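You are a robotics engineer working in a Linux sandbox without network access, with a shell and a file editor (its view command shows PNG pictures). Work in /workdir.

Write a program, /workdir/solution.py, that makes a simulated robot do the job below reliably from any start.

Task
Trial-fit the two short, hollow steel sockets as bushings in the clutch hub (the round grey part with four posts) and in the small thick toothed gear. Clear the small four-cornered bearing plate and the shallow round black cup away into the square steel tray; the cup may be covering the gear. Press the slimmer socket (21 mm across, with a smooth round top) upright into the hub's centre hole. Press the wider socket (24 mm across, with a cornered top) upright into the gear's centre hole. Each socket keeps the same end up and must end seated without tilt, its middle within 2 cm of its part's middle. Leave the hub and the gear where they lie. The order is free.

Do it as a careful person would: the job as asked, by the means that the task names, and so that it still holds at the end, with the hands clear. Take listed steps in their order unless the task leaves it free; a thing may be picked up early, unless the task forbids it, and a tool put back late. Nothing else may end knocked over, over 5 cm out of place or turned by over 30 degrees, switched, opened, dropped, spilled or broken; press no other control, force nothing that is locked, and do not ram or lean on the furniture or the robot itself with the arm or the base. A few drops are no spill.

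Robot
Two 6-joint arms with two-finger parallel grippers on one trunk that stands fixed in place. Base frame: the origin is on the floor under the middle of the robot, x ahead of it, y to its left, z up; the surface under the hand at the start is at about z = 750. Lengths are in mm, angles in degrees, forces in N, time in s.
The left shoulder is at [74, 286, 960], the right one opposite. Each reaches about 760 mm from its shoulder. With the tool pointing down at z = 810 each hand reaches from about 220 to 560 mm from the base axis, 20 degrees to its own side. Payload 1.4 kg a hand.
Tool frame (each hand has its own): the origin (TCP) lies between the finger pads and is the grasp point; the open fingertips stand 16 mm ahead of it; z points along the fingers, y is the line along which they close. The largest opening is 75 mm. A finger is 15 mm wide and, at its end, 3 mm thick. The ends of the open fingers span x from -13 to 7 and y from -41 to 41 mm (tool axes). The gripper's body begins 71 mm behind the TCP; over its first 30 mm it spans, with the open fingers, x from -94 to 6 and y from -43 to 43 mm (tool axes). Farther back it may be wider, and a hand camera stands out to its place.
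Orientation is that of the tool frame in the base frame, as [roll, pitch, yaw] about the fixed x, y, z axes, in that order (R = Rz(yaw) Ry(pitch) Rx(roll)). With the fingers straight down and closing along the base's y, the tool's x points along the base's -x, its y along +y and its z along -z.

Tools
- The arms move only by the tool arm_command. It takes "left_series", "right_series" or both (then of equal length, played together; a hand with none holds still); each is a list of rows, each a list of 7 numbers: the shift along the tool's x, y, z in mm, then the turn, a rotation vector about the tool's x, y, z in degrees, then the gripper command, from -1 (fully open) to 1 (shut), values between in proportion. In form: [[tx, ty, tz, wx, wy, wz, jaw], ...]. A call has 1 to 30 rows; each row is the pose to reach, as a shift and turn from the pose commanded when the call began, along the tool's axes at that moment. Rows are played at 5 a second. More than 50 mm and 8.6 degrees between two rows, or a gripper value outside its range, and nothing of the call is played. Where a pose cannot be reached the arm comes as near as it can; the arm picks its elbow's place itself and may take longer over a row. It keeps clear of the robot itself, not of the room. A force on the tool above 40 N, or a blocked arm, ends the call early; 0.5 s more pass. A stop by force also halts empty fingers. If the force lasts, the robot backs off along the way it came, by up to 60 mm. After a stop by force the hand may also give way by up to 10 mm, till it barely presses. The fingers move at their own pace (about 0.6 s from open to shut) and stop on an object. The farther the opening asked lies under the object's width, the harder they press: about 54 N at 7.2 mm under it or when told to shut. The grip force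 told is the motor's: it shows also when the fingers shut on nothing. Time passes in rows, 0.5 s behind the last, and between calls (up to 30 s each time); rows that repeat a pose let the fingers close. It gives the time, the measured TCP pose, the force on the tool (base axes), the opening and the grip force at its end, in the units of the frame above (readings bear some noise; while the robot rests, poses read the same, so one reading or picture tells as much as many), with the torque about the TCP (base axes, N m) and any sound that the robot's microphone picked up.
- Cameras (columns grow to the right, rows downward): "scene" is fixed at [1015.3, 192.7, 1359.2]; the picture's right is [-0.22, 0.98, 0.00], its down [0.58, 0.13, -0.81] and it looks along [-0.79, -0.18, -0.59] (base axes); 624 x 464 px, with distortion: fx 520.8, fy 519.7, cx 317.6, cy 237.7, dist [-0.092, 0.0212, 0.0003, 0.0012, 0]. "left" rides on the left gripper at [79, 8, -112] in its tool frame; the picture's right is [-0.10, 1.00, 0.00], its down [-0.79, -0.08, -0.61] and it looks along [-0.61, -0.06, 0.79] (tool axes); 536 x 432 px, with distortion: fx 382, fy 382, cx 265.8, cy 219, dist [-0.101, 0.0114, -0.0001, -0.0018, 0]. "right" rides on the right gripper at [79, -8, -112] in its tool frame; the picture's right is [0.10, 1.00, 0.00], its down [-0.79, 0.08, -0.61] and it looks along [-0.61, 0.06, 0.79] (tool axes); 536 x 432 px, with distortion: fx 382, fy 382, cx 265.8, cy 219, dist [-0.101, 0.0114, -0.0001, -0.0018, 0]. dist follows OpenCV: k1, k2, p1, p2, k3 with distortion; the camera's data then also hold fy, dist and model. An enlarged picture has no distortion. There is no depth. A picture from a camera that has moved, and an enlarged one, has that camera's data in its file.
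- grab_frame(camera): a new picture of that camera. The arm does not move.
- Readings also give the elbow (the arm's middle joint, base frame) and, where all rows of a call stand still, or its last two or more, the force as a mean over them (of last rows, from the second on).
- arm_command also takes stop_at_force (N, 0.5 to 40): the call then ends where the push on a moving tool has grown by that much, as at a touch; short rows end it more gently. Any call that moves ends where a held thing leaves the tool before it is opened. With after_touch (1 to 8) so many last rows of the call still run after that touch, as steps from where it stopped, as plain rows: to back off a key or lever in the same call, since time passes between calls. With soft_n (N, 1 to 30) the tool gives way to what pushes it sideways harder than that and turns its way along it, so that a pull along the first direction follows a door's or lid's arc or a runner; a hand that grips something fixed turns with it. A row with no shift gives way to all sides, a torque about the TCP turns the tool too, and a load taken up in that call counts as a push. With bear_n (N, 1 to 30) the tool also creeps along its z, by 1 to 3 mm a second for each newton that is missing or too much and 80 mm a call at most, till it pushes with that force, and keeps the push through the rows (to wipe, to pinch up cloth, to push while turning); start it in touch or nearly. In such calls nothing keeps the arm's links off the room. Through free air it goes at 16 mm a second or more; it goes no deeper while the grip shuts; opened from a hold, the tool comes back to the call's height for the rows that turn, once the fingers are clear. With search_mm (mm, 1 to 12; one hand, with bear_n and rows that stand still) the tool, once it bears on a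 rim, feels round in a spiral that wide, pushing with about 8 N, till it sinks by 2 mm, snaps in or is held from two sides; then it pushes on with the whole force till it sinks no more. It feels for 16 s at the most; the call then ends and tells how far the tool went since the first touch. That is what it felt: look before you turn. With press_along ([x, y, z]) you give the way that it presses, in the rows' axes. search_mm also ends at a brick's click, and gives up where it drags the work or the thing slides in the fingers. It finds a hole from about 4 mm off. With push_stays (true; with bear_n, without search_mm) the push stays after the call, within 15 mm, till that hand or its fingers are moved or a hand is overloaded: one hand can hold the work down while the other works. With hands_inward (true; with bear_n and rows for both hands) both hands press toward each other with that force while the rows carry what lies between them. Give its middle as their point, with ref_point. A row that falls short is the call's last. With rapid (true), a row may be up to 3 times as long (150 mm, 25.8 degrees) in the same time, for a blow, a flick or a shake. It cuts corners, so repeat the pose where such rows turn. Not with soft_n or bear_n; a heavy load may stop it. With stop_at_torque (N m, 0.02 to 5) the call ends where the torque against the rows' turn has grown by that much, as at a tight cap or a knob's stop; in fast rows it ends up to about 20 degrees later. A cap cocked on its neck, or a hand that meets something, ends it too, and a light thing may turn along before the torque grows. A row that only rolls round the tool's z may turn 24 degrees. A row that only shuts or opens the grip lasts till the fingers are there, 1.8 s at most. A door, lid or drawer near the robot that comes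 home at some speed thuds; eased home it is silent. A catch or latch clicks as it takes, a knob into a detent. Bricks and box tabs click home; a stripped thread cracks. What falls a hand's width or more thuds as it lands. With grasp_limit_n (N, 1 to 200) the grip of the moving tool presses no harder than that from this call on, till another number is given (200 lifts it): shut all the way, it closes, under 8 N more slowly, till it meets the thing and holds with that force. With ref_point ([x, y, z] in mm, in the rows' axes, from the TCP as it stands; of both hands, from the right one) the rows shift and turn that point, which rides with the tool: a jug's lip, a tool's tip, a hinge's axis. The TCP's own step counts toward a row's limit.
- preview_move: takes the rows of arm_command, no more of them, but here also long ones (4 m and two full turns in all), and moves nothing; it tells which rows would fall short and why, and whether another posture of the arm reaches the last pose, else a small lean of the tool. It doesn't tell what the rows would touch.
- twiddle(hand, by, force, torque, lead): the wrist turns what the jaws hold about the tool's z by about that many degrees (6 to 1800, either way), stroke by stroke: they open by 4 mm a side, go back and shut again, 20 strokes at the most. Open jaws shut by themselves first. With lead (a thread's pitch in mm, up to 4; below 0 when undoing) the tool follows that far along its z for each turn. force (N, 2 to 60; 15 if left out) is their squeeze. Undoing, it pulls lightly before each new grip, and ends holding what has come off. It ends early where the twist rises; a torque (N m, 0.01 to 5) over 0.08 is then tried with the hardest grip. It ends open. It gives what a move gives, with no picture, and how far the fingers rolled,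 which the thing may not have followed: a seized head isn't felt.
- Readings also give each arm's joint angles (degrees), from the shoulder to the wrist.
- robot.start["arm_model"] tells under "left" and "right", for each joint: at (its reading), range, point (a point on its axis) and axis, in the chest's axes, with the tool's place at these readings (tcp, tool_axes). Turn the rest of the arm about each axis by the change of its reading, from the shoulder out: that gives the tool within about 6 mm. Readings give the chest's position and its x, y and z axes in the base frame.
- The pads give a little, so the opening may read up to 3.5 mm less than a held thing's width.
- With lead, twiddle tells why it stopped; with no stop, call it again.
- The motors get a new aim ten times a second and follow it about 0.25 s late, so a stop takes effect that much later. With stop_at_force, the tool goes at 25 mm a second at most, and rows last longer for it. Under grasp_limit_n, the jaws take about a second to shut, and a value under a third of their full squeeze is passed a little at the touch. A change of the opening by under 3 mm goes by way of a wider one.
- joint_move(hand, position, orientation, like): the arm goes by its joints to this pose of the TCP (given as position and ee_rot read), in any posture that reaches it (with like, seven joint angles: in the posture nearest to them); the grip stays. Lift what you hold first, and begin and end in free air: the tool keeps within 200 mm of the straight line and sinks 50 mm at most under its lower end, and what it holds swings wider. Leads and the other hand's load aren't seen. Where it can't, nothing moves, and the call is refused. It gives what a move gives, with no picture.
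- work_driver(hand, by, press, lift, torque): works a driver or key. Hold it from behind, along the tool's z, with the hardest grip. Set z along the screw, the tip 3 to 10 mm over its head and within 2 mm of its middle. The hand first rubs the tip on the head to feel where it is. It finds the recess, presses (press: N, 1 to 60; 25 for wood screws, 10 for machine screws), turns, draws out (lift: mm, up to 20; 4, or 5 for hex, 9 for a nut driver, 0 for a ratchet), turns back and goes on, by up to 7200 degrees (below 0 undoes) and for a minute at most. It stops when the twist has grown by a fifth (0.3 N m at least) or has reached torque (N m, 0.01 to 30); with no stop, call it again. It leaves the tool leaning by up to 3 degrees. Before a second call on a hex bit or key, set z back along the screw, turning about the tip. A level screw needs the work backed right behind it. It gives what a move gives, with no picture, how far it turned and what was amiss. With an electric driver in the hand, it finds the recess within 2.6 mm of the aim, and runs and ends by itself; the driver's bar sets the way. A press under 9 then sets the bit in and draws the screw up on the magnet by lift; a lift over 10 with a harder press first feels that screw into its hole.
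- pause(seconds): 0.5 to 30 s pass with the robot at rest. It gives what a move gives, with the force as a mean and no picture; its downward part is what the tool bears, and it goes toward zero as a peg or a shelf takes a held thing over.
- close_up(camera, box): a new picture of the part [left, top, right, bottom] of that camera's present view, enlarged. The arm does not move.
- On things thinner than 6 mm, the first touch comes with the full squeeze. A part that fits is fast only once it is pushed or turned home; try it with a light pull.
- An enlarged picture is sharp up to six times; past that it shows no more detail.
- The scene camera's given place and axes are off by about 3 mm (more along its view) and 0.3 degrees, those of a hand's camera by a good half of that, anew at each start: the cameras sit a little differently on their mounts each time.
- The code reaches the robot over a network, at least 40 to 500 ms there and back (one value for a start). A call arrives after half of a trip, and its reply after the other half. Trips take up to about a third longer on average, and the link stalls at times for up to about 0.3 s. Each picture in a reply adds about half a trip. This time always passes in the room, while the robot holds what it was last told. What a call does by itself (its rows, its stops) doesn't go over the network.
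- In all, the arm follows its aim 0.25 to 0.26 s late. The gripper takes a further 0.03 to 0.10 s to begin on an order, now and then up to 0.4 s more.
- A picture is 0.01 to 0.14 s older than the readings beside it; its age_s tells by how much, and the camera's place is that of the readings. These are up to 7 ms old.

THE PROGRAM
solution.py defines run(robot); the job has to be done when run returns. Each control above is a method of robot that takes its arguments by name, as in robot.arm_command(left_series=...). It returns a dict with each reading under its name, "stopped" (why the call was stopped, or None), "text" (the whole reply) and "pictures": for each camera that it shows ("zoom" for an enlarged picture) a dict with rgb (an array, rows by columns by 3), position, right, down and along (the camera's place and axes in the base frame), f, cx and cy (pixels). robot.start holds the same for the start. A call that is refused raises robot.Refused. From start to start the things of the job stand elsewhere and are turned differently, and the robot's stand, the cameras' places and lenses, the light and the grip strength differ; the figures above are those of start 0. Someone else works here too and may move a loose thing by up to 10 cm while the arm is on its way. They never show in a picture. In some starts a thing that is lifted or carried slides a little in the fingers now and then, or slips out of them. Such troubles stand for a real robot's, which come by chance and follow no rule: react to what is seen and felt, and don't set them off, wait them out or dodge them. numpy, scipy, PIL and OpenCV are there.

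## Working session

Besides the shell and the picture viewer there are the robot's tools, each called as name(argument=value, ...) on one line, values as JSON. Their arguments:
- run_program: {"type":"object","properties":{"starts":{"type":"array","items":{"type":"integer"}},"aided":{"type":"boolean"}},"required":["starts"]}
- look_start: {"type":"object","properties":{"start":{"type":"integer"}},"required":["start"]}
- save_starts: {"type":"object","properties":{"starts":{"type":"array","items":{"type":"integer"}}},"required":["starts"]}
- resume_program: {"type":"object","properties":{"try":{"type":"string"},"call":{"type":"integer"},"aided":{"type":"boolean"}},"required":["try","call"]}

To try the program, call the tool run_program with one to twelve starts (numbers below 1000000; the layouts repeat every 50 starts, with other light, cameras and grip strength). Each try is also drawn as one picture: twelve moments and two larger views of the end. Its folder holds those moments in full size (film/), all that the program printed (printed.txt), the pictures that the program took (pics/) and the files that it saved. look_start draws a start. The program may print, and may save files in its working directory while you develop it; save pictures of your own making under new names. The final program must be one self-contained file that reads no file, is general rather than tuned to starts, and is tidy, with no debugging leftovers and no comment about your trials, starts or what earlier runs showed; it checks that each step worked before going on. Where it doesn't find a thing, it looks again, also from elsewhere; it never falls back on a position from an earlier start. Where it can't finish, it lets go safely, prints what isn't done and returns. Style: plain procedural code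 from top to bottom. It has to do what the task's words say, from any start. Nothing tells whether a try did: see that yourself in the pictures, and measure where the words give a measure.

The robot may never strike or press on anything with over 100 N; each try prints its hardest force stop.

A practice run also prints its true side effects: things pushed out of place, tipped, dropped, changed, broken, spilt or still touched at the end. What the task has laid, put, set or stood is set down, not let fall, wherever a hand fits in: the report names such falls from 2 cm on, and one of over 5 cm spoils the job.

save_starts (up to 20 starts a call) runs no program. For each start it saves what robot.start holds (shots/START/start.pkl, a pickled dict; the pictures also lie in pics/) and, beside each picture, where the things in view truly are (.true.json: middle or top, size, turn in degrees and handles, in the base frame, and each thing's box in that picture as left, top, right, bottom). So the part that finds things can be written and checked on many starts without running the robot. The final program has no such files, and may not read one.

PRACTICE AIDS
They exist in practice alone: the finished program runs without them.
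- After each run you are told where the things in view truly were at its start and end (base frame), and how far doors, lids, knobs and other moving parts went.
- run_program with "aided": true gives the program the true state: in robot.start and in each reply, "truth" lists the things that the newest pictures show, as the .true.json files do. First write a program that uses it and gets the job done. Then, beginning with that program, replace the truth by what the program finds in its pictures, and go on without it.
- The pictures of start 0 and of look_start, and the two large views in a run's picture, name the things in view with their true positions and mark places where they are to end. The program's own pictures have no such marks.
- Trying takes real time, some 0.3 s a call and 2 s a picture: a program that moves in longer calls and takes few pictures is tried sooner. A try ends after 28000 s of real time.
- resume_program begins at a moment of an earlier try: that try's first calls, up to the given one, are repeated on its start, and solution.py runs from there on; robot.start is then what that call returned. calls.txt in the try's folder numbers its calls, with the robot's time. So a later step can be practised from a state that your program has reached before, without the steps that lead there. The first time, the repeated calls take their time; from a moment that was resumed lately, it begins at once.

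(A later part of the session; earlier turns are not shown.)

```bash
cd /workdir && cat src/20_arm.py src/30_survey.py
```

```text
# ---------------------------------------------------------------- the arms' geometry

DOWN = np.diag([-1.0, 1.0, -1.0])
WRIST = np.array([-44.0, 0.0, -166.4])
SHOULDER_OUT, UPPER_ARM, FOREARM, WRIST_LINK = 20.0, 264.0, 252.3, 73.7
JOINT_LOW = np.array([-120.0, -30, 16, -65, -75, -110])
JOINT_HIGH = np.array([120.0, 110, 150, 98, 75, 110])
JOINT_SLACK = np.array([0.14, 0.6, 0.22, 0.17, 0.17, 0.2])
JOINT_STIFFNESS = np.array([24.4, 24.4, 24.4, 3.05, 3.05, 3.05])
MOST_STRAIN, MOST_BEND = 7.3, 18.0
NO_FORCE = np.zeros(3)
FULL_GAP = 75.0
TIP = 16.0


def attitude(heading, lean):
    """Tool axes with the fingers closing level, leaning outward along the heading."""
    return turn([0, 0, heading]) @ turn([0, -lean, 0]) @ DOWN


def joints_of(hand, pose):
    """Swing, shoulder, elbow (0 when stretched), wrist pitch, wrist yaw and roll for a tool pose."""
    wrist = pose["pos"] + pose["rot"] @ WRIST - BASE[hand]
    swing = bearing(wrist)
    pitch, yaw, roll = Rotation.from_matrix(turn([0, 0, -swing]) @ pose["rot"] @ DOWN).as_euler("YXZ")
    out = norm(wrist[:2]) - SHOULDER_OUT + WRIST_LINK * np.sin(pitch)
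    up = wrist[2] + WRIST_LINK * np.cos(pitch)
    elbow = np.arccos(np.clip((out ** 2 + up ** 2 - UPPER_ARM ** 2 - FOREARM ** 2) / (2 * UPPER_ARM * FOREARM), -1, 1))
    shoulder = np.arctan2(out, up) - np.arctan2(FOREARM * np.sin(elbow), UPPER_ARM + FOREARM * np.cos(elbow))
    return np.r_[swing, np.degrees([shoulder, elbow, np.pi + pitch - shoulder - elbow, yaw, roll])]


def pose_of(hand, joints):
    shoulder, forearm, link = np.radians(np.cumsum(joints[1:4]))
    wrist = sum(length * np.array([np.sin(a), 0, np.cos(a)])
                for length, a in ((UPPER_ARM, shoulder), (FOREARM, forearm), (WRIST_LINK, link)))
    swing = turn([0, 0, joints[0]])
    rot = swing @ turn([0, np.degrees(link) - 180, 0]) @ turn([joints[4], 0, 0]) @ turn([0, 0, joints[5]]) @ DOWN
    return {"pos": BASE[hand] + swing @ (wrist + [SHOULDER_OUT, 0, 0]) - rot @ WRIST, "rot": rot}


def folded(swing):
    return np.array([swing, 9.0, 74.0, 94.0, 0.0, 0.0])


def finger_sections(gap, side):
    """Corners of cross-sections of one finger in the tool frame, from its tip to its root."""
    return np.array([[[x, side * (gap / 2 + y), z] for x in (back, 7) for y in (0, thick)]
                     for z, back, thick in ((TIP, -8, 3), (-14, -32, 8), (-45, -56, 19), (-68, -92, 26))], float)


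def finger_edges(gap):
    edges = []
    for side in (-1, 1):
        for start, end, count in (([4.2, 0, 14.5], [-4.8, 0, 14.5], 20), ([-9.8, 0, 11.5], [-30.8, 0.1, -15.5], 25),
                                  ([6.2, 3.15, 12.5], [6.2, 7, -11.5], 25), ([6.2, 0.8, 14.8], [6.2, 2.2, 14.8], 10)):
            edges.append(line(*(np.add([start, end], [0, gap / 2, 0]) * [1, side, 1]), count))
    return np.vstack(edges)


def gripper_points(gap):
    """Points on the fingers, and points on the gripper's body, camera and wrist, in the tool frame."""
    fingers = []
    for side in (-1, 1):
        sections = finger_sections(gap, side)
        edges = np.vstack([np.linspace(a, b, 6) for a, b in zip(sections, sections[1:])])
        fingers.append(np.linspace(edges[:, :2], edges[:, 2:], 4).reshape(-1, 3))
    body = [[x, y, z] for x in np.linspace(-94, 7, 6) for y in np.linspace(-62, 62, 7) for z in (-71, -100)]
    camera = [[86 + x, y, -121 + z] for x, z in ((-17, 0), (17, 0), (0, 17), (9, 9)) for y in (-20, 0, 20)]
    rod = [[x, y, -116] for x in (10, 30, 50) for y in (-12, 12)]
    wrist = [ring(38, z, middle=WRIST[:2])[::15, :3] for z in (-130, -165, -200)]
    return np.vstack(fingers), np.vstack([body, camera, rod, *wrist])


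# ---------------------------------------------------------------- knowing where a hand is

def read_pose(job, hand):
    reading = job["reading"]
    return {"pos": np.array(reading[hand + "_position"], float),
            "rot": Rotation.from_euler("xyz", reading[hand + "_ee_rot"], degrees=True).as_matrix()}


def gap_of(job, hand):
    return job["reading"][hand + "_finger_gap"]


def corrected(job, hand, pose):
    """The true pose that goes with a pose as the motors read it."""
    return {"pos": pose["pos"] + job[hand]["shift"], "rot": pose["rot"] @ job[hand]["twist"]}


def true_pose(job, hand):
    return corrected(job, hand, read_pose(job, hand))


def joints_for(job, hand, pose):
    """The joint readings at which the tool truly has this pose."""
    return joints_of(hand, {"pos": pose["pos"] - job[hand]["shift"], "rot": pose["rot"] @ job[hand]["twist"].T})


def enlarged(job, view, box):
    """A new picture of this part of the view, with the camera where the view has it."""
    reply = job["robot"].close_up(camera=view["camera"], box=[int(round(v)) for v in box])
    return compose(view, relative(view["as_read"], view_of(reply["pictures"]["zoom"])))


def close_up(job, view, point, radius):
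    size = np.array(view["rgb"].shape[1::-1], float)
    half = np.clip(radius * view["f"][0] / norm(point - view["pos"]) / size[1], 1 / 12, 1 / 2) * size
    middle = np.clip(project(view, point), half, size - half)
    return enlarged(job, view, np.r_[middle - half, middle + half])


def grab(job, camera):
    view = view_of(job["robot"].grab_frame(camera=camera)["pictures"][camera])
    return dict(view, camera=camera, as_read={"pos": view["pos"], "rot": view["rot"]})


def hull(name):
    return np.vstack([ring(radius, z)[::3, :3] for radius, top in SOLIDS[name] for z in (0, top)])


def masked(job, hand, view, with_load=True):
    """The view with a mask over the gripper and what it holds."""
    solids = [np.array([[x, y, z] for x in (-94, 7) for y in (-70, 70) for z in (-62, -90)], float)]
    for side in (-1, 1):
        sections = finger_sections(gap_of(job, hand) - 1, side)
        solids += [np.vstack(pair) for pair in zip(sections, sections[1:])]
    if with_load and "held" in job[hand]:
        solids.append(placed(job[hand]["held"], hull(job[hand]["held"]["kind"])))
    hidden = np.zeros(view["rgb"].shape[:2], np.uint8)
    for solid in solids:
        pixels = project(view, placed(true_pose(job, hand), solid))
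        cv2.fillConvexPoly(hidden, cv2.convexHull(pixels.astype(np.int32)), 255)
    return dict(view, hidden=hidden)


def measure_mount(job, hand):
    """Find from the fingertips in its picture how the hand's camera sits on the gripper."""
    tool = read_pose(job, hand)
    zoom = close_up(job, grab(job, hand), tool["pos"], 42)
    fingers = dict(tool, kind="fingers", edges=finger_edges(gap_of(job, hand)))
    slide = [3, 3, 3, 0, 0, 0]
    fingers = max((fitted([zoom], shifted(fingers, zoom["rot"] @ [a, b, 0]), slide)
                   for a in (-2.5, 0, 2.5) for b in (-2.5, 0, 2.5)), key=lambda f: f["score"])
    fingers = fitted([zoom], fitted([zoom], fingers, slide), slide)
    if fingers["score"] > job[hand].get("mount", {"score": -1})["score"]:
        job[hand]["mount"] = relative(zoom, dict(tool, score=fingers["score"],
                                                 pos=(fingers if fingers["score"] > 0.6 else tool)["pos"]))


def look(job, hand):
    """A picture from the hand's camera; where the bench's grain is recognised, it corrects the hand's pose."""
    arm = job[hand]
    camera_on_tool = relative(arm["mount"], dict(grab(job, hand), pos=np.zeros(3), rot=np.eye(3)))
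    guess = compose(true_pose(job, hand), camera_on_tool)
    view = next(filter(None, (located(guess, job["chart"], searches) for searches in GRAIN_SEARCHES)), None)
    if view:
        tool, read = compose(view, arm["mount"]), read_pose(job, hand)
        arm["shift"], arm["twist"] = tool["pos"] - read["pos"], read["rot"].T @ tool["rot"]
    return masked(job, hand, dict(view or guess, sure=bool(view)))


# ---------------------------------------------------------------- moving

def play(job, hand, rows, touching=False):
    """Send rows of six numbers with the hand's present grip. Tells whether they ran to their end.

    A stop is an error, unless the move was meant to touch and the fingers have kept their hold."""
    jaw, gap = float(np.clip(1 - 2 * job[hand]["gap"] / FULL_GAP, -1, 1)), gap_of(job, hand)
    job["reading"] = job["robot"].arm_command(**{hand + "_series": [[float(v) for v in row] + [jaw] for row in rows]})
    stopped = job["reading"]["stopped"]
    if stopped:
        job[hand].update(lead=np.zeros(6), strain=np.zeros(6), force=NO_FORCE)
        if not touching or abs(gap_of(job, hand) - gap) > 3:
            raise RuntimeError(f"the {hand} arm was stopped: {stopped}")
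    return not stopped


def set_gap(job, hand, gap):
    job[hand]["gap"] = gap
    play(job, hand, np.zeros((3, 6)))


def strain(job, hand, joints, force):
    """How far each joint's command has to lie beyond the joint for the held part's foot to give this force.

    The soft arm counts as blocked when its command runs too far ahead, which caps the force."""
    if not force.any():
        return np.zeros(6)
    point = job[hand]["held"]["pos"] if "held" in job[hand] else TIP * UP
    true = joints_of(hand, corrected(job, hand, pose_of(hand, joints)))
    places = np.array([placed(pose_of(hand, true + change), point) for change in np.vstack([np.eye(6), -np.eye(6)])])
    beyond = (places[:6] - places[6:]) / 2 @ force / JOINT_STIFFNESS
    return beyond / max(1, abs(beyond).max() / MOST_STRAIN, abs(beyond[1:4].sum()) / MOST_BEND)


def follow(job, hand, path, push=None, ramp=None):
    """Go through joint positions. Each joint's command leads by what its friction holds back.

    In a move that is meant to touch, the force grows to push within the first ramp rows."""
    arm = job[hand]
    shares = (np.arange(1, len(path) + 1) / (ramp or len(path))).clip(0, 1)
    forces = arm["force"] + np.outer(shares, (NO_FORCE if push is None else push) - arm["force"])
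    for done in range(0, len(path), 30):
        begin = last = joints_of(hand, read_pose(job, hand))
        lead = arm["lead"]
        start = pose_of(hand, last + lead + arm["strain"])
        rows = []
        for joints, force in zip(path[done:done + 30], forces[done:]):
            lead = np.clip(lead + 5 * (joints - last), -JOINT_SLACK, JOINT_SLACK)
            beyond = strain(job, hand, joints, force)
            step = relative(start, pose_of(hand, joints + lead + beyond))
            rows.append(np.r_[step["pos"], turn_vector(step["rot"])])
            last = joints
        if not play(job, hand, rows, push is not None):
            return
        end = joints_of(hand, read_pose(job, hand))
        arm.update(lead=last + lead - end, strain=beyond, force=force)
        if push is None:
            dragged = (end - begin) * np.sign(lead) > 0.2
            arm["lead"] = np.where(dragged, 0.9 * np.sign(lead) * JOINT_SLACK, arm["lead"].clip(-JOINT_SLACK, JOINT_SLACK))


def straight(job, hand, goal, step=8.0, push=None, then=()):
    """Move the tool along a straight line to a true pose, easing in, and then through further poses."""
    start = true_pose(job, hand)
    change = np.r_[goal["pos"] - start["pos"], turn_vector(goal["rot"] @ start["rot"].T)]
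    loading = strain(job, hand, joints_for(job, hand, goal), NO_FORCE if push is None else push) - job[hand]["strain"]
    count = int(max(norm(change[:3]) / step, norm(change[3:]) / 4) + norm(loading) / 2)
    speeds = np.r_[np.ones(count + 1), 0.62, 0.45, 0.3, 0.12]
    poses = [nudged(start, change * share) for share in speeds.cumsum() / speeds.sum()]
    follow(job, hand, [joints_for(job, hand, pose) for pose in [*poses, *then]], push, len(poses))


def joint_path(hand, stations):
    """Joint positions through the stations, spaced to suit one row each."""
    path = []
    for a, b in zip(stations, stations[1:]):
        poses = [pose_of(hand, joints) for joints in np.linspace(a, b, 9)]
        steps = [relative(p, q) for p, q in zip(poses, poses[1:])]
        count = int(8 * max(max(norm(s["pos"]) / 24, norm(turn_vector(s["rot"])) / 5) for s in steps)) + 2
        path += list(np.linspace(a, b, count)[1:])
    return path


def arrived(job, hand, goal, within):
    miss = relative(goal, true_pose(job, hand))
    return norm((goal["rot"] @ miss["pos"]) * [1, 1, 0.7]) < within and norm(turn_vector(miss["rot"])) < 1.5 * within


def settle(job, hand, goal, within):
    """Bring the tool to a true pose, checking by the hand's camera, unless it lands on something. Gives the last view."""
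    for _ in range(5):
        for _ in range(3):
            straight(job, hand, goal)
            blocked = job["reading"][hand + "_ft_force"][2] > 18
            if blocked or arrived(job, hand, goal, within):
                break
        view = look(job, hand)
        if blocked or arrived(job, hand, goal, within):
            break
    return view


def swing_to(job, hand, swing):
    """Fold the arm, high above everything, and swing it round."""
    joints = joints_of(hand, read_pose(job, hand))
    if abs(joints - folded(swing)).max() > 4:
        follow(job, hand, joint_path(hand, [joints, folded(joints[0]), folded(swing)]))


def reach_out(job, hand, pose):
    follow(job, hand, joint_path(hand, [joints_of(hand, read_pose(job, hand)), joints_for(job, hand, pose)]))


def park(job, hand):
    """Lift the empty hand straight up, then swing it out of the way."""
    for _ in range(5):
        pose = true_pose(job, hand)
        if pose["pos"][2] < TABLE + 75:
            straight(job, hand, shifted(pose, (TABLE + 90 - pose["pos"][2]) * UP))
    job[hand]["gap"] = FULL_GAP
    swing_to(job, hand, 75 * np.sign(BASE[hand][1]))


# ---------------------------------------------------------------- finding the parts

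CLEARED = ("cup", "plate")
HOST = {"wide": "gear", "slim": "hub"}
MOUTH = {"wide": 14.9, "slim": 18.3}
SEAT_DEPTH = 14.2
TRAY_FLOOR = 4.0
SOLIDS = {"hub": [(56, 6), (39, 21), (29, 32)], "gear": [(29, 15)], "cup": [(28, 15)], "plate": [(34, 5), (16, 12)],
          "slim": [(11, 28)], "wide": [(12, 28)], "stool": [(112, 167)]}
WORK_LOW, WORK_HIGH = np.array([120, -620]), np.array([820, 560])


def score(part):
    return part["score"]


def first(entry):
    return entry[0]


def best_fit(view, guesses, freedom=None):
    fits = [dict(fitted([view], guess, freedom), sight=guess["pos"] - view["pos"]) for guess in guesses]
    return max(fits, key=score, default={"score": 0})


def resting_fits(view, spot):
    """How each socket in each posture best fits the view near this spot. In doubt a socket stands upright."""
    fits = [best_fit(view, sorted(overlaid(view, guesses), key=score)[-2:])
            for name in SOCKETS for guesses in postures(name, spot)]
    return [dict(fit, score=score(fit) - 0.03 * tilt_of(fit) / 90) for fit in fits]


def or_sloping(view, fit, places):
    """This fit of the cup or plate, or a clearly better one that has it resting aslope near one of the places."""
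    name = fit["kind"]
    slopes = [np.array([0, 0, 0, a, b, 0]) for a in range(-40, 41, 10) for b in range(-40, 41, 10) if np.hypot(a, b) < 45]
    rough = [guess for place in places for guess in overlaid(
        view, [nudged(standing(name, place, yaw), slope) for yaw in YAWS.get(name, [0])[::2] for slope in slopes])]
    freedom = [5, 5, 5, 10, 10, 5 * (name in YAWS)]
    other = best_fit(view, [fitted([view], guess, freedom) for guess in sorted(rough, key=score)[-6:]], freedom)
    return other if score(other) > score(fit) + 0.06 else fit


def at_level(part, z):
    """The part moved along the line of sight on which it was found, till its foot is at height z."""
    return shifted(part, part["sight"] * (z - part["pos"][2]) / part["sight"][2])


def over_tray(job, place):
    tray = job["parts"].get("tray")
    return bool(tray) and abs((place - tray["pos"]) @ tray["rot"][:, :2]).max() < 80


def in_tray(job, name):
    return name in job["parts"] and over_tray(job, job["parts"][name]["pos"])


def mouth_of(job, name):
    return job["parts"][HOST[name]]["pos"] + MOUTH[name] * UP


def depth_of(job, name):
    """How deep a socket stands in its part's hole."""
    if not {name, HOST[name]} <= set(job["parts"]):
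        return -np.inf
    off = mouth_of(job, name) - job["parts"][name]["pos"]
    return off[2] if norm(off[:2]) < 5 else -np.inf


def mosaic(job, view, across):
    size = np.array(view["rgb"].shape[1::-1])
    tile = size / (across - 0.5)
    corners = np.linspace(0, size - tile, across)
    return stitched([enlarged(job, view, [x, y, x + tile[0], y + tile[1]]) for x in corners[:, 0] for y in corners[:, 1]])


def find(large, name, foot, expected, apart=None):
    """The best fit of a part in the view: where it is expected, else anywhere. apart is a place that is taken."""
    areas = [(expected[name]["pos"] - 10, expected[name]["pos"] + 10, 1, 0.1)] if name in expected else []
    best = {"score": 0}
    for low, high, count, bonus in areas + [(WORK_LOW, WORK_HIGH, 6, 0)]:
        for guess in candidates(large, name, low, high, count, foot) if score(best) < 0.8 else []:
            if apart is None or norm((guess["pos"] - apart)[:2]) > 25:
                view = cropped(large, guess["pos"], 1.3 * norm(EDGES[name][:, :3]).max() + 20)
                fit = best_fit(view, [guess])
                if name in CLEARED and score(best) < 0.8:
                    fit = or_sloping(view, fit, [guess["pos"]])
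                best = max(best, dict(fit, score=score(fit) + bonus), key=score)
    log('  search', name, best.get('pos'), best.get('rot', np.eye(3))[:2, 2] * 57, round(score(best), 2))
    return best


def uncovered(view, parts, corner, shape, cell, z):
    """Where a top view of the plane at height z shows none of these parts."""
    free = np.ones(shape, np.float32)
    for name, part in parts.items():
        if name == "tray":
            points = np.array([[x, y, top] for x in (-87, 87) for y in (-87, 87) for top in (0, 40)])
        else:
            points = hull(name) * [1.06, 1.06, 1]
        cells = (on_level(view, project(view, placed(part, points)), z)[:, :2] - corner) / cell
        cv2.fillConvexPoly(free, cv2.convexHull(cells[:, ::-1].astype(np.int32)), 0)
    return free


def small_things(view, parts):
    """Places where something of a socket's size stands out, each with a doubt that it stands alone on the bench."""
    cell, z = 0.7, TABLE + 22
    shape = ((WORK_HIGH - WORK_LOW) / cell).astype(int)
    grid = np.float32(WORK_LOW) + cell * np.dstack(np.indices(shape, np.float32))
    rgb, seen = top_view(view, view["rgb"], WORK_LOW, shape, cell, z)
    free = seen * uncovered(view, parts, WORK_LOW, shape, cell, z)
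    fine, coarse = (edge_field(rgb, sigma)[..., 2] + 1e-9 for sigma in (0.6, 1.5))
    looks = np.dstack([np.log(coarse) / 2, 5 * np.log((rgb[..., 0] + 1) / (rgb[..., 2] + 1))])
    distance = np.where(free > 0, norm(grid - parts["hub"]["pos"][:2]), np.inf)
    bench = distance < distance.min() + 75
    usual = np.percentile(looks[bench], 60, 0)
    strong = free * fine / (fine + 12 * np.median(fine[bench]))
    radii = cell * norm(np.dstack(np.mgrid[-45:46, -45:46]))
    disc, band = (area / np.float32(area.sum()) for area in (abs(radii - 9) < 3, abs(radii - 25) < 6))
    clutter = (cv2.filter2D(strong, -1, band) + 0.02) / (cv2.filter2D(free, -1, band) + 0.02)
    reach = np.min([norm(grid - base[:2]) for base in BASE.values()], 0)
    contrast = (cv2.filter2D(strong, -1, disc) - 1.3 * clutter - (reach > 680)).astype(np.float32)
    found = []
    for _ in range(30):
        j, i = cv2.minMaxLoc(contrast)[3]
        cv2.circle(contrast, (j, i), 30, -2, -1)
        around = np.vstack([ring(radius, TABLE, grid[i, j])[:, :3] for radius in (20, 26, 32)])
        cells = (on_level(view, project(view, around), z)[:, :2] - WORK_LOW) / cell
        unlike = usual - np.percentile(sample(looks, cells[None, :, ::-1])[0], 60, 0)
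        doubt = (unlike - [0.15, 0.4]).clip(0, 0.3).sum() + 3 * max(clutter[i, j] - 0.17, 0)
        found.append((np.r_[grid[i, j], TABLE], doubt + max(reach[i, j] - 560, 0) / 300))
    return found


def state_of(socket):
    """Which socket it is and how it rests. On their sides the two look alike."""
    return "lying" if is_lying(socket) else (socket["kind"], tilt_of(socket))


def trust(job, socket):
    """What looks from close by have said for or against this socket resting so at this place."""
    value = 0.0
    for spot, state in job["notes"]:
        if norm((spot - socket["pos"])[:2]) < 8:
            value = 0.3 if state == state_of(socket) else min(value, 0) - 0.3
    return value


def socket_options(job, view, place, doubt):
    """The sockets as fitted at this place, each with a rank for how likely it is to be there."""
    return [(score(fit) - doubt + trust(job, fit), fit) for fit in resting_fits(view, place)]


def search_sockets(job, view, large, expected):
    """Choose the likeliest places for the two sockets. One that is not seen on the bench is sought in its hole."""
    parts = job["parts"]
    things = [(max(map(first, socket_options(job, cropped(large, place, 55), place, doubt))), place, doubt)
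              for place, doubt in small_things(large, parts) if doubt < 0.5]
    options = [option for _, place, doubt in sorted(things, key=first)[-4:]
               for option in socket_options(job, close_up(job, view, place + 14 * UP, 25), place, doubt)]
    for name in SOCKETS:
        if HOST[name] in parts:
            mouth = mouth_of(job, name)
            entered = standing(name, mouth - SEAT_DEPTH / 2 * UP, 0)
            options.append((0.42 + trust(job, entered), entered))
            if "sunk" in expected.get(name, ()) and norm((expected[name]["pos"] - mouth)[:2]) < 4:
                options.append((1.2, expected[name]))
    log('  options', [(round(r, 2), s['kind'], s['pos'][:2].round(), tilt_of(s)) for r, s in sorted(options, key=first)[:-9:-1]])
    pairs = [(a + b, (one, other)) for a, one in options for b, other in options
             if (one["kind"], other["kind"]) == SOCKETS and min(a, b) > 0.2 and norm(one["pos"] - other["pos"]) > 15]
    singles = [(rank, (socket,)) for rank, socket in options if rank > 0.2]
    for socket in max(pairs + singles + [(0, ())], key=first)[1]:
        parts.setdefault(socket["kind"], socket)


def supported(job, name):
    """The cup or plate, moved along its line of sight till it bears on the bench or on something there."""
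    floor = TABLE + (TRAY_FLOOR if in_tray(job, name) else MOUTH["wide"] * (name == "cup" and "gear" not in job["parts"]))
    for rise in range(45):
        part = at_level(job["parts"][name], floor + rise)
        rim, core = (placed(part, hull(name) * [share, share, 1]) for share in (0.9, 0.4))
        if rim[:, 2].min() > floor - 0.5 and clearance(job, core, CLEARED + SOCKETS) > -0.5:
            break
    return part


def search(job, view, large, expected):
    """Add to the known parts those that this view shows."""
    parts = job["parts"]
    for name in ["tray", "hub", "cup", "gear", "plate"] + ["stool"] * (view["camera"] == "scene"):
        if name not in parts:
            apart = parts["cup"]["pos"] if name == "gear" and "cup" in parts else None
            part = find(large, name, TABLE + 8 * (name == "cup"), expected, apart)
            if score(part) > 0.68:
                parts[name] = part
    for name in CLEARED:
        if name in parts:
            parts[name] = supported(job, name)
    if "hub" in parts:
        search_sockets(job, view, large, expected)


def chart_of(view, parts):
    """The bench's grain as the scene camera sees it, without the things that stand on it."""
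    return grain(view, MAP_CORNER, MAP_SHAPE) * uncovered(view, parts, MAP_CORNER, MAP_SHAPE, MAP_CELL, TABLE)


def missing(job):
    hidden = ["gear"] * ("cup" in job["parts"] and not in_tray(job, "cup"))
    return [name for name in ("tray", "hub", "gear", "cup", "plate", *SOCKETS) if name not in [*job["parts"], *hidden]]


def survey(job):
    """Find all parts anew: with the scene camera, and what that does not show, with the hands' cameras."""
    expected, job["parts"] = job["parts"], {}
    job["scene"] = grab(job, "scene")
    large = mosaic(job, job["scene"], 4)
    search(job, job["scene"], large, expected)
    job["chart"] = chart_of(large, job["parts"])
    for hand, swing in (("left", -25), ("right", 25), ("left", 10), ("right", -15), ("left", -50), ("right", 50)):
        if missing(job):
            swing_to(job, hand, swing)
            view = look(job, hand)
            search(job, view, mosaic(job, view, 3), expected)
            park(job, hand)


def sight_in_hole(job, hand, view, name):
    """Find from close by how deep a socket stands in its part's hole."""
    job["parts"].pop(name)
    sighted(job, hand, view, HOST[name])
    mouth = mouth_of(job, name)
    zoom = masked(job, hand, close_up(job, view, mouth + 12 * UP, 30))
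    guesses = [dict(standing(name, mouth - depth * UP, yaw), sunk=SEAT_DEPTH + 1)
               for depth in np.linspace(0, SEAT_DEPTH, 11) for yaw in range(0, 60, 12)]
    found = max((fitted([zoom], guess, [0.1, 0.1, 3, 0, 0, 5]) for guess in guesses), key=score)
    log('  INHOLE', found['pos'] - mouth, round(score(found), 2), rel(name))
    job["notes"].append((mouth, state_of(found) if score(found) > 0.58 else None))
    if score(found) <= 0.58:
        raise RuntimeError(f"the {name} socket does not stand in the {HOST[name]}")
    job["parts"][name] = found
    return found


def sight_socket(job, hand, view, name):
    """Find a socket on the bench again from close by, and note which one it is and how it rests."""
    part = job["parts"][name]
    found = max(resting_fits(masked(job, hand, close_up(job, view, middle_of(part), 28)), part["pos"]), key=score)
    state = state_of(found) if score(found) > (0.42 if is_lying(found) else 0.52) else None
    log('  sighted', name, state_of(found), found['pos'], found['pos'] - part['pos'], round(score(found), 2), 'yaw', round(yaw_of(found), 1))
    job["notes"] += [(part["pos"], None)] + [(found["pos"], state)] * bool(state)
    if state != state_of(part):
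        raise RuntimeError(f"the {name} socket is not as it was thought to be")
    job["parts"][name] = dict(found, kind=name)
    return found


def sighted(job, hand, view, name, anew=False):
    """Find a part again from close by. anew also questions its height and slope."""
    if name in SOCKETS:
        return (sight_in_hole if depth_of(job, name) > -3 else sight_socket)(job, hand, view, name)
    part, kind = job["parts"][name], "posts" if name == "hub" else name
    radius, top, place = SOLIDS[name][0][0], SOLIDS[name][-1][1], part["pos"]
    zoom = masked(job, hand, close_up(job, view, place + top / 2 * UP, min(radius + 16, 48)))
    found = best_fit(zoom, [dict(part, kind=kind)] + candidates(zoom, kind, place - 10, place + 10, 3, place[2]))
    if anew:
        found = or_sloping(zoom, found, [at_level(part, TABLE + z)["pos"] for z in (2, 13, 24, 35)])
    log('  sighted', name, found['pos'], found['pos'] - part['pos'], found['rot'][:2, 2] * 57, round(score(found), 2), 'yaw', round(yaw_of(found), 1))
    if score(found) <= 0.5:
        raise RuntimeError(f"the {name} is not where it was thought to be")
    job["parts"][name] = found
    return found


def sight_load(job, hand, view):
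    """Find how far the held socket has slid along its axis between the fingers, or swung round in them."""
    held = job[hand]["held"]
    socket = compose(true_pose(job, hand), held)
    zoom = close_up(job, view, placed(socket, SOCKET_HEIGHT / 2 * UP), 26)
    zoom = relative(socket, masked(job, hand, zoom, with_load=False))
    slid = max((fitted([zoom], dict(held, pos=z * UP, rot=np.eye(3)), [0.05, 0.05, 3, 0, 0, 3])
                for z in range(-9, 5)), key=score)
    swings = [turn([0, pitch, 0]) for pitch in range(-18, 37, 6)]
    swung = max((fitted([zoom], dict(held, pos=18 * UP + rot @ ((z - 18) * UP), rot=rot), [2, 0.05, 3, 0, 8, 3])
                 for rot in swings for z in range(-8, 5, 2)), key=score)
    log('  load', slid['pos'], round(score(slid), 2), swung['pos'], turn_vector(swung['rot']), round(score(swung), 2))
    askew = score(swung) > score(slid) + 0.1
    job[hand]["held"] = compose(held, swung if askew else dict(slid, rot=np.eye(3)))
    if askew and norm(turn_vector(swung["rot"])) > 5 or max(score(slid), score(swung)) < 0.55:
        raise RuntimeError("the socket sits askew in the fingers")
```

```bash
cd /workdir && cat src/40_plan.py src/50_handle.py
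```

```text
# ---------------------------------------------------------------- choosing hands and grips

GRIP_LEVEL = {"cup": 5.5, "plate": 5.5, "slim": 11.0, "wide": 10.0}
PRESS_LEVEL, LYING_LEVEL = 19.0, 2.5
GRIP_WIDTH = {"cup": 55.0, "plate": 30.0, "slim": 17.0, "wide": 20.0}
OPENING = {"cup": 75.0, "plate": 46.0, "slim": 40.0, "wide": 42.0}
HOOK_TILT, SCAN = 6.0, 26.0
LEANS, VIEWING_LEAN = (-27, 48), 12
BEAM_EDGE = np.array([166.0, 866.0])


def clearance(job, points, without=()):
    """The least distance from these points to the known things on the bench and the beam that bears the arms."""
    least = (points[:, ::2] - BEAM_EDGE).max(1).min()
    for name, part in job["parts"].items():
        if name not in without:
            local = (points - part["pos"]) @ part["rot"]
            if name == "tray":
                solids = [(abs(abs(local[:, :2]).max(1) - 82) - 4, 40)]
            else:
                solids = [(norm(local[:, :2]) - radius, top) for radius, top in SOLIDS[name]]
            least = min(least, *(np.maximum(beside, local[:, 2] - top).min() for beside, top in solids))
    return least


def room_at(job, places, name):
    """How far these places are from all things but the named one, as seen from above."""
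    return clearance(job, np.reshape(places, (-1, 3)) - 200 * UP, [name])


def shortfall(value, least, enough):
    return np.inf if value < least else (max(enough - value, 0) / (enough - least)) ** 2


def awkwardness(job, hand, pose, shape, touching):
    """A cost for how near a pose comes to the joints' ends, the bench, other things and grips that failed."""
    joints = joints_for(job, hand, pose)
    cost = 2 * shortfall(np.minimum(joints - JOINT_LOW, JOINT_HIGH - joints).min(), 4, 28)
    if cost < np.inf:
        fingers, body = (placed(pose, points) for points in shape)
        cost += shortfall(clearance(job, fingers, touching), 2, 12) + shortfall(fingers[:, 2].min() - TABLE, 1, 2)
        cost += shortfall(min(clearance(job, body), body[:, 2].min() - TABLE), 6, 25)
        cost += shortfall(clearance(job, placed(pose_of(hand, joints), shape[1]), job["parts"]), 3, 10)
        cost += 0.5 * sum(norm(pose["pos"] - grip["pos"]) < 12 and norm(pose["rot"] - grip["rot"]).max() < 0.25
                          for grip in job[hand]["failed"])
    return cost


def grip_pose(name, foot, heading, lean, level=None):
    """The tool's pose when it holds a part that stands at foot, with the fingertips at that level above it."""
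    rot, level = attitude(heading, lean), (level or GRIP_LEVEL[name]) + max(-lean, 0) / 4
    corner = foot + turn([0, 0, heading]) @ [-7.5 * np.cos(np.radians(2 * max(lean, 0))), 0, level]
    return {"pos": corner - rot @ [7, 0, TIP], "rot": rot}


def squared_up(part, heading):
    """The nearest heading at which the fingers meet a socket's sides squarely."""
    return heading + wrap(yaw_of(part) - heading, 180 if is_lying(part) else 60) * (part["kind"] in SOCKETS)


def squared_headings(part, ahead):
    return {round(squared_up(part, ahead + aside), 1) for aside in range(-60, 61, 12)}


def tilt_along(part, heading):
    """The part's tilt, negative where its top points against the heading."""
    return tilt_of(part) * (1 if abs(wrap(yaw_of(part) - heading, 360)) < 90 else -1)


def tray_spots(job, name):
    """Places on the tray's floor with their costs: clear of what lies there, and leaving room for the next thing."""
    tray, radius = job["parts"]["tray"], SOLIDS[name][0][0]
    spots = []
    for local in [np.array([x, y, TRAY_FLOOR]) for x in (-36, 0, 36) for y in (-36, 0, 36) if x or y]:
        spot = placed(tray, local)
        room = room_at(job, spot, name) - radius
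        spots.append((shortfall(room, 6, 14) * 0.3 + 0.3 * (0 in local), spot))
    return [entry for entry in spots if entry[0] < np.inf]


def best_delivery(job, hand, name, lean):
    """Cost, place and heading for leaving a part that is held with this lean."""
    shape = gripper_points(GRIP_WIDTH[name] + 10)
    if name in SOCKETS:
        spots = [(0, job["parts"][HOST[name]]["pos"] + MOUTH[name] * UP)]
        swings = [(0, 0), (-SCAN, -HOOK_TILT), (SCAN, -HOOK_TILT)]
    else:
        spots, swings = tray_spots(job, name), [(0, 0)]
    options = [(np.inf, None, None)]
    for cost, spot in spots:
        for aside in (0, -15, 15, -30, 30):
            heading = bearing(spot - BASE[hand]) + aside
            worst = max(awkwardness(job, hand, grip_pose(name, spot, heading + twist, lean + tilt), shape,
                                    [name, HOST.get(name)]) for twist, tilt in swings)
            options.append((cost + worst + (aside / 60) ** 2, spot, heading))
    return min(options, key=first)


def grip_on(job, name, heading, lean):
    """The tool's pose for gripping a part as it rests."""
    part = job["parts"][name]
    level = LYING_LEVEL if is_lying(part) else PRESS_LEVEL if name in SOCKETS and depth_of(job, name) > 2 else None
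    return compose(part, grip_pose(name, np.zeros(3), heading - yaw_of(part), lean, level))


def opening(job, name):
    """How wide the fingers go round a part: less round a socket that is hemmed in."""
    hemmed_in = name in SOCKETS and room_at(job, job["parts"][name]["pos"], name) < 26
    return GRIP_WIDTH[name] + 10 + 3 * is_lying(job["parts"][name]) if hemmed_in else OPENING[name]


def best_plan(job, name, hands=HANDS):
    """The hand, lean and heading that suit both picking a part up and leaving it, or None."""
    part, shape = job["parts"][name], gripper_points(opening(job, name))
    under = [other for other, thing in job["parts"].items() if norm((thing["pos"] - part["pos"])[:2]) < 20]
    plans = [(np.inf, None)]
    for hand in hands:
        ahead = bearing(part["pos"] - BASE[hand])
        headings = squared_headings(part, ahead)
        for lean in range(0, 49, 3):
            cost, heading = min((awkwardness(job, hand, grip_on(job, name, heading, lean), shape, under)
                                 + ((heading - ahead) / 90) ** 2, heading) for heading in headings)
            cost += ((lean - 13) / 30) ** 2
            if cost < min(plans, key=first)[0]:
                plans.append((cost + best_delivery(job, hand, name, lean)[0], (hand, heading, lean)))
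    log('  plan', name, min(plans, key=first))
    return min(plans, key=first)[1]


def turning_spot(job, hand, name):
    """Cost, place and heading for standing a socket up: on open bench, where the hand can lean both ways."""
    own, shape = job["parts"][name]["pos"], gripper_points(OPENING[name])
    middle = job["parts"]["gear" if "gear" in job["parts"] else "hub"]["pos"]
    spots = [middle + turn([0, 0, angle]) @ [radius, 0, 0] for radius in (65, 90, 115) for angle in range(0, 360, 20)]
    options = [(np.inf, None, None)]
    for spot in spots + [own]:
        cost = shortfall(room_at(job, spot, name), 18, 40) + norm(spot - own) / 300
        if cost < np.inf and spot[0] > min(own[0] + 25, middle[0] - 30) and not over_tray(job, spot):
            for aside in range(-100, 101, 20):
                heading = bearing(spot - BASE[hand]) + aside
                worst = max(awkwardness(job, hand, grip_pose(name, spot, heading, lean, 4), shape, [name]) for lean in LEANS)
                options.append((cost + worst + (aside / 90) ** 2, spot, heading))
    return min(options, key=first)


def parting_tilt(tilt, lean):
    """The tilt at which to let go of a fallen socket gripped so: for it to drop onto its foot, or else its side."""
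    least = min((wrap(tilt + lean - end, 360) for end in LEANS), key=abs)
    return tilt if 24 < abs(least) < 90 else least


def best_righting(job, name, hands=HANDS):
    """The hand, heading and lean for gripping a fallen socket so as to bring it nearest to upright, or None."""
    part, shape = job["parts"][name], gripper_points(opening(job, name))
    plans = [(np.inf, None)]
    for hand in hands:
        onward = turning_spot(job, hand, name)[0]
        for heading in squared_headings(part, bearing(part["pos"] - BASE[hand])):
            for lean in range(LEANS[0], LEANS[1] + 1, 3):
                left = abs(parting_tilt(tilt_along(part, heading), lean))
                cost = (left / 15) ** 2 if left < 45 else 9 + shortfall(180 - left, 55, 90)
                pose = grip_on(job, name, heading, lean)
                plans.append((onward + cost + awkwardness(job, hand, pose, shape, [name]), (hand, heading, lean)))
    log('  plan', name, min(plans, key=first))
    return min(plans, key=first)[1]


# ---------------------------------------------------------------- picking up, carrying and setting down

def hover(job, hand, pose):
    """Bring an empty hand over a pose from high above, and find out where it truly is."""
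    swing_to(job, hand, joints_for(job, hand, pose)[0])
    look(job, hand)
    reach_out(job, hand, shifted(pose, 70 * UP))
    return look(job, hand)


def approach(job, name, planner=best_plan, again=True):
    """Bring a hand's open fingers just above a part. Gives the hand, heading and lean, or None if none reaches.

    Where the part turns out to rest quite otherwise, the hand comes a second time."""
    hands, part = list(HANDS), job["parts"][name]
    while plan := planner(job, name, hands):
        hand, heading, lean = plan
        hover(job, hand, grip_on(job, name, heading, lean if lean >= 0 else VIEWING_LEAN))
        if plan := planner(job, name, [hand]):
            break
        hands.remove(hand)
        park(job, hand)
    if not plan:
        job["notes"].append((part["pos"], None))
        return None
    hand, heading, lean = plan
    job[hand]["gap"] = opening(job, name)
    view = settle(job, hand, shifted(grip_on(job, name, heading, lean if lean >= 0 else VIEWING_LEAN), 30 * UP), 2.5)
    change = relative(body_of(part), body_of(sighted(job, hand, view, name, anew=True)))
    if again and (norm(change["pos"]) > 12 or change["rot"][2, 2] < 0.99):
        park(job, hand)
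        return approach(job, name, planner, again=False)
    return plan


def shut_on(job, hand, name):
    gap = job[hand]["gap"]
    set_gap(job, hand, 0)
    if not -4 < gap_of(job, hand) - GRIP_WIDTH[name] < 4 + 3 * is_lying(job["parts"][name]):
        set_gap(job, hand, gap)
        raise RuntimeError(f"the fingers have missed the {name}")
    look(job, hand)


def pick_up(job, name, hand, heading, lean):
    """Close the fingers on a part. Gives the heading of the grip."""
    part = job["parts"][name]
    heading = squared_up(part, heading)
    tilt = tilt_along(part, heading)
    pose = grip_on(job, name, heading, lean)
    if tilt:
        settle(job, hand, shifted(pose, 20 * UP), 2.5)
    view = settle(job, hand, pose, 1.5)
    if not arrived(job, hand, pose, 2.3):
        job[hand]["failed"].append(pose)
        raise RuntimeError(f"the fingers did not get round the {name}")
    if not tilt and norm(sighted(job, hand, view, name)["pos"] - part["pos"]) > 4:
        raise RuntimeError(f"the {name} has moved")
    shut_on(job, hand, name)
    part, tool = job["parts"].pop(name), true_pose(job, hand)
    held = relative(tool, compose(part, body_of(resting(name, np.zeros(3), heading - yaw_of(part), tilt))))
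    job[hand].update(origin=tool, held={"kind": name, "pos": held["pos"] * [1, 0, 1], "rot": held["rot"]})
    return heading


def holding_pose(job, hand, foot, heading, tilt=0.0):
    """The tool's pose at which the held part stands at foot, upright or tilted so that its far edge is low."""
    held = job[hand]["held"]
    rot = turn([0, 0, heading]) @ turn([0, tilt, 0]) @ held["rot"].T
    return {"pos": foot - rot @ held["pos"], "rot": rot}


def carry(job, hand, goal):
    """Take the held part to above the goal, no higher than the things on the way call for. Gives the last view."""
    load = placed(job[hand]["held"], hull(job[hand]["held"]["kind"]) * [1.2, 1.2, 1])
    start, goal = (shifted(pose, (TABLE - placed(pose, load)[:, 2].min()) * UP) for pose in (true_pose(job, hand), goal))
    change = np.r_[goal["pos"] - start["pos"], turn_vector(goal["rot"] @ start["rot"].T)]
    points = np.vstack([*gripper_points(gap_of(job, hand)), load])
    swept = np.vstack([placed(nudged(start, change * share), points) for share in np.linspace(0, 1, 30)])
    height = next((h for h in range(19, 250, 3) if clearance(job, swept + h * UP) > 8), 250)
    settle(job, hand, shifted(start, height * UP), 3)
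    legs = int(norm(change[:3]) / 110) + 1
    for leg in range(1, legs + 1):
        straight(job, hand, shifted(nudged(start, change * leg / legs), height * UP), 12)
        view = look(job, hand)
    return view


def release(job, hand, widening):
    """Stop pushing, open the fingers and note where the part has been left."""
    straight(job, hand, true_pose(job, hand), push=NO_FORCE)
    part = compose(true_pose(job, hand), job[hand].pop("held"))
    job["parts"][part["kind"]] = part
    set_gap(job, hand, gap_of(job, hand) + widening)


def set_down(job, hand, pose):
    settle(job, hand, shifted(pose, 7 * UP), 2)
    straight(job, hand, shifted(pose, -UP), 2, push=-3 * UP)
    release(job, hand, 11)


def check_tray(job, view):
    place = job["parts"]["tray"]["pos"]
    views = [view, close_up(job, job["scene"], place, 230)]
    found = [tray for view in views for tray in candidates(view, "tray", place - 120, place + 120, 1)]
    log('  check_tray', [(t['pos'] - place, round(t['match'], 2)) for t in found])
    if not any(norm(tray["pos"] - place) < 9 for tray in found):
        raise RuntimeError("the tray is not where it was")


def drag_pose(hand, foot, lean, roll):
    """The tool's pose with the edge of its shut fingers on the plate's boss; on its side the hand reaches farthest."""
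    heading = bearing(foot - BASE[hand])
    rot = attitude(heading, lean) @ turn([0, 0, roll])
    return {"pos": foot + turn([0, 0, heading]) @ [-6, 0, 12] - rot @ [0, -3 * np.sign(roll), TIP], "rot": rot}


def draw_plate_nearer(job):
    """Slide a plate that lies too far out for a grip towards the arm that serves the tray."""
    foot, shape = job["parts"]["plate"]["pos"], gripper_points(0)
    home = min(BASE.values(), key=lambda base: norm(base - job["parts"]["tray"]["pos"]))
    room = min(room_at(job, foot, "plate") - 0.5, 40)
    shifts = [turn([0, 0, angle]) @ [length, 0, 0] for angle in range(0, 360, 10) for length in (30, 50, 70)]
    shift = min((s for s in shifts if room_at(job, np.linspace(foot, foot + s, 12), "plate") > room),
                key=lambda s: norm(foot + s - home), default=np.zeros(3))
    cost, hand, lean, roll = min(
        (max(awkwardness(job, hand, drag_pose(hand, place, lean, roll), shape, ["plate"]) for place in (foot, foot + shift))
         + (lean / 60) ** 2, hand, lean, roll) for hand in HANDS for lean in range(15, 58, 3) for roll in (-90, 90))
    log('  drag', cost, hand, lean, roll, shift)
    if cost == np.inf:
        raise RuntimeError("the plate is out of reach")
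    hover(job, hand, drag_pose(hand, foot, lean, roll))
    job[hand]["gap"] = 0
    view = settle(job, hand, shifted(drag_pose(hand, foot, lean, roll), 15 * UP), 2)
    foot = sighted(job, hand, view, "plate")["pos"]
    settle(job, hand, shifted(drag_pose(hand, foot, lean, roll), 3 * UP), 1.5)
    for share in np.linspace(0, 1, 5):
        straight(job, hand, drag_pose(hand, foot + share * shift, lean, roll), 3, push=-5 * UP + 3 * unit(share * shift))
        look(job, hand)
    straight(job, hand, shifted(true_pose(job, hand), 5 * UP), push=NO_FORCE)
    job["parts"]["plate"] = shifted(job["parts"]["plate"], shift)


def clear_away(job, name):
    plan = approach(job, name)
    if not plan and name == "plate":
        return draw_plate_nearer(job)
    if not plan:
        raise RuntimeError(f"no hand reaches both the {name} and the tray")
    hand, _, lean = plan
    pick_up(job, name, *plan)
    _, spot, heading = best_delivery(job, hand, name, lean)
    if spot is None:
        raise RuntimeError("the tray is out of reach")
    pose = holding_pose(job, hand, spot, heading)
    check_tray(job, carry(job, hand, pose))
    set_down(job, hand, pose)


def stand_up(job, name):
    """Stand a fallen socket on its foot. Where one grip will not do, leave it lying handy for the next."""
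    plan = approach(job, name, best_righting)
    if not plan:
        raise RuntimeError(f"no hand gets round the fallen {name} socket")
    hand, _, lean = plan
    part = job["parts"][name]
    _, spot, heading = turning_spot(job, hand, name)
    if spot is None:
        raise RuntimeError(f"there is no room for standing the {name} socket up")
    tilt = parting_tilt(tilt_along(part, pick_up(job, name, *plan)), lean)
    lowest = (hull(name) @ turn([0, tilt, 0]).T)[:, 2].min()
    pose = holding_pose(job, hand, spot - lowest * UP, heading, tilt)
    carry(job, hand, pose)
    set_down(job, hand, pose)
    job["notes"].clear()
```

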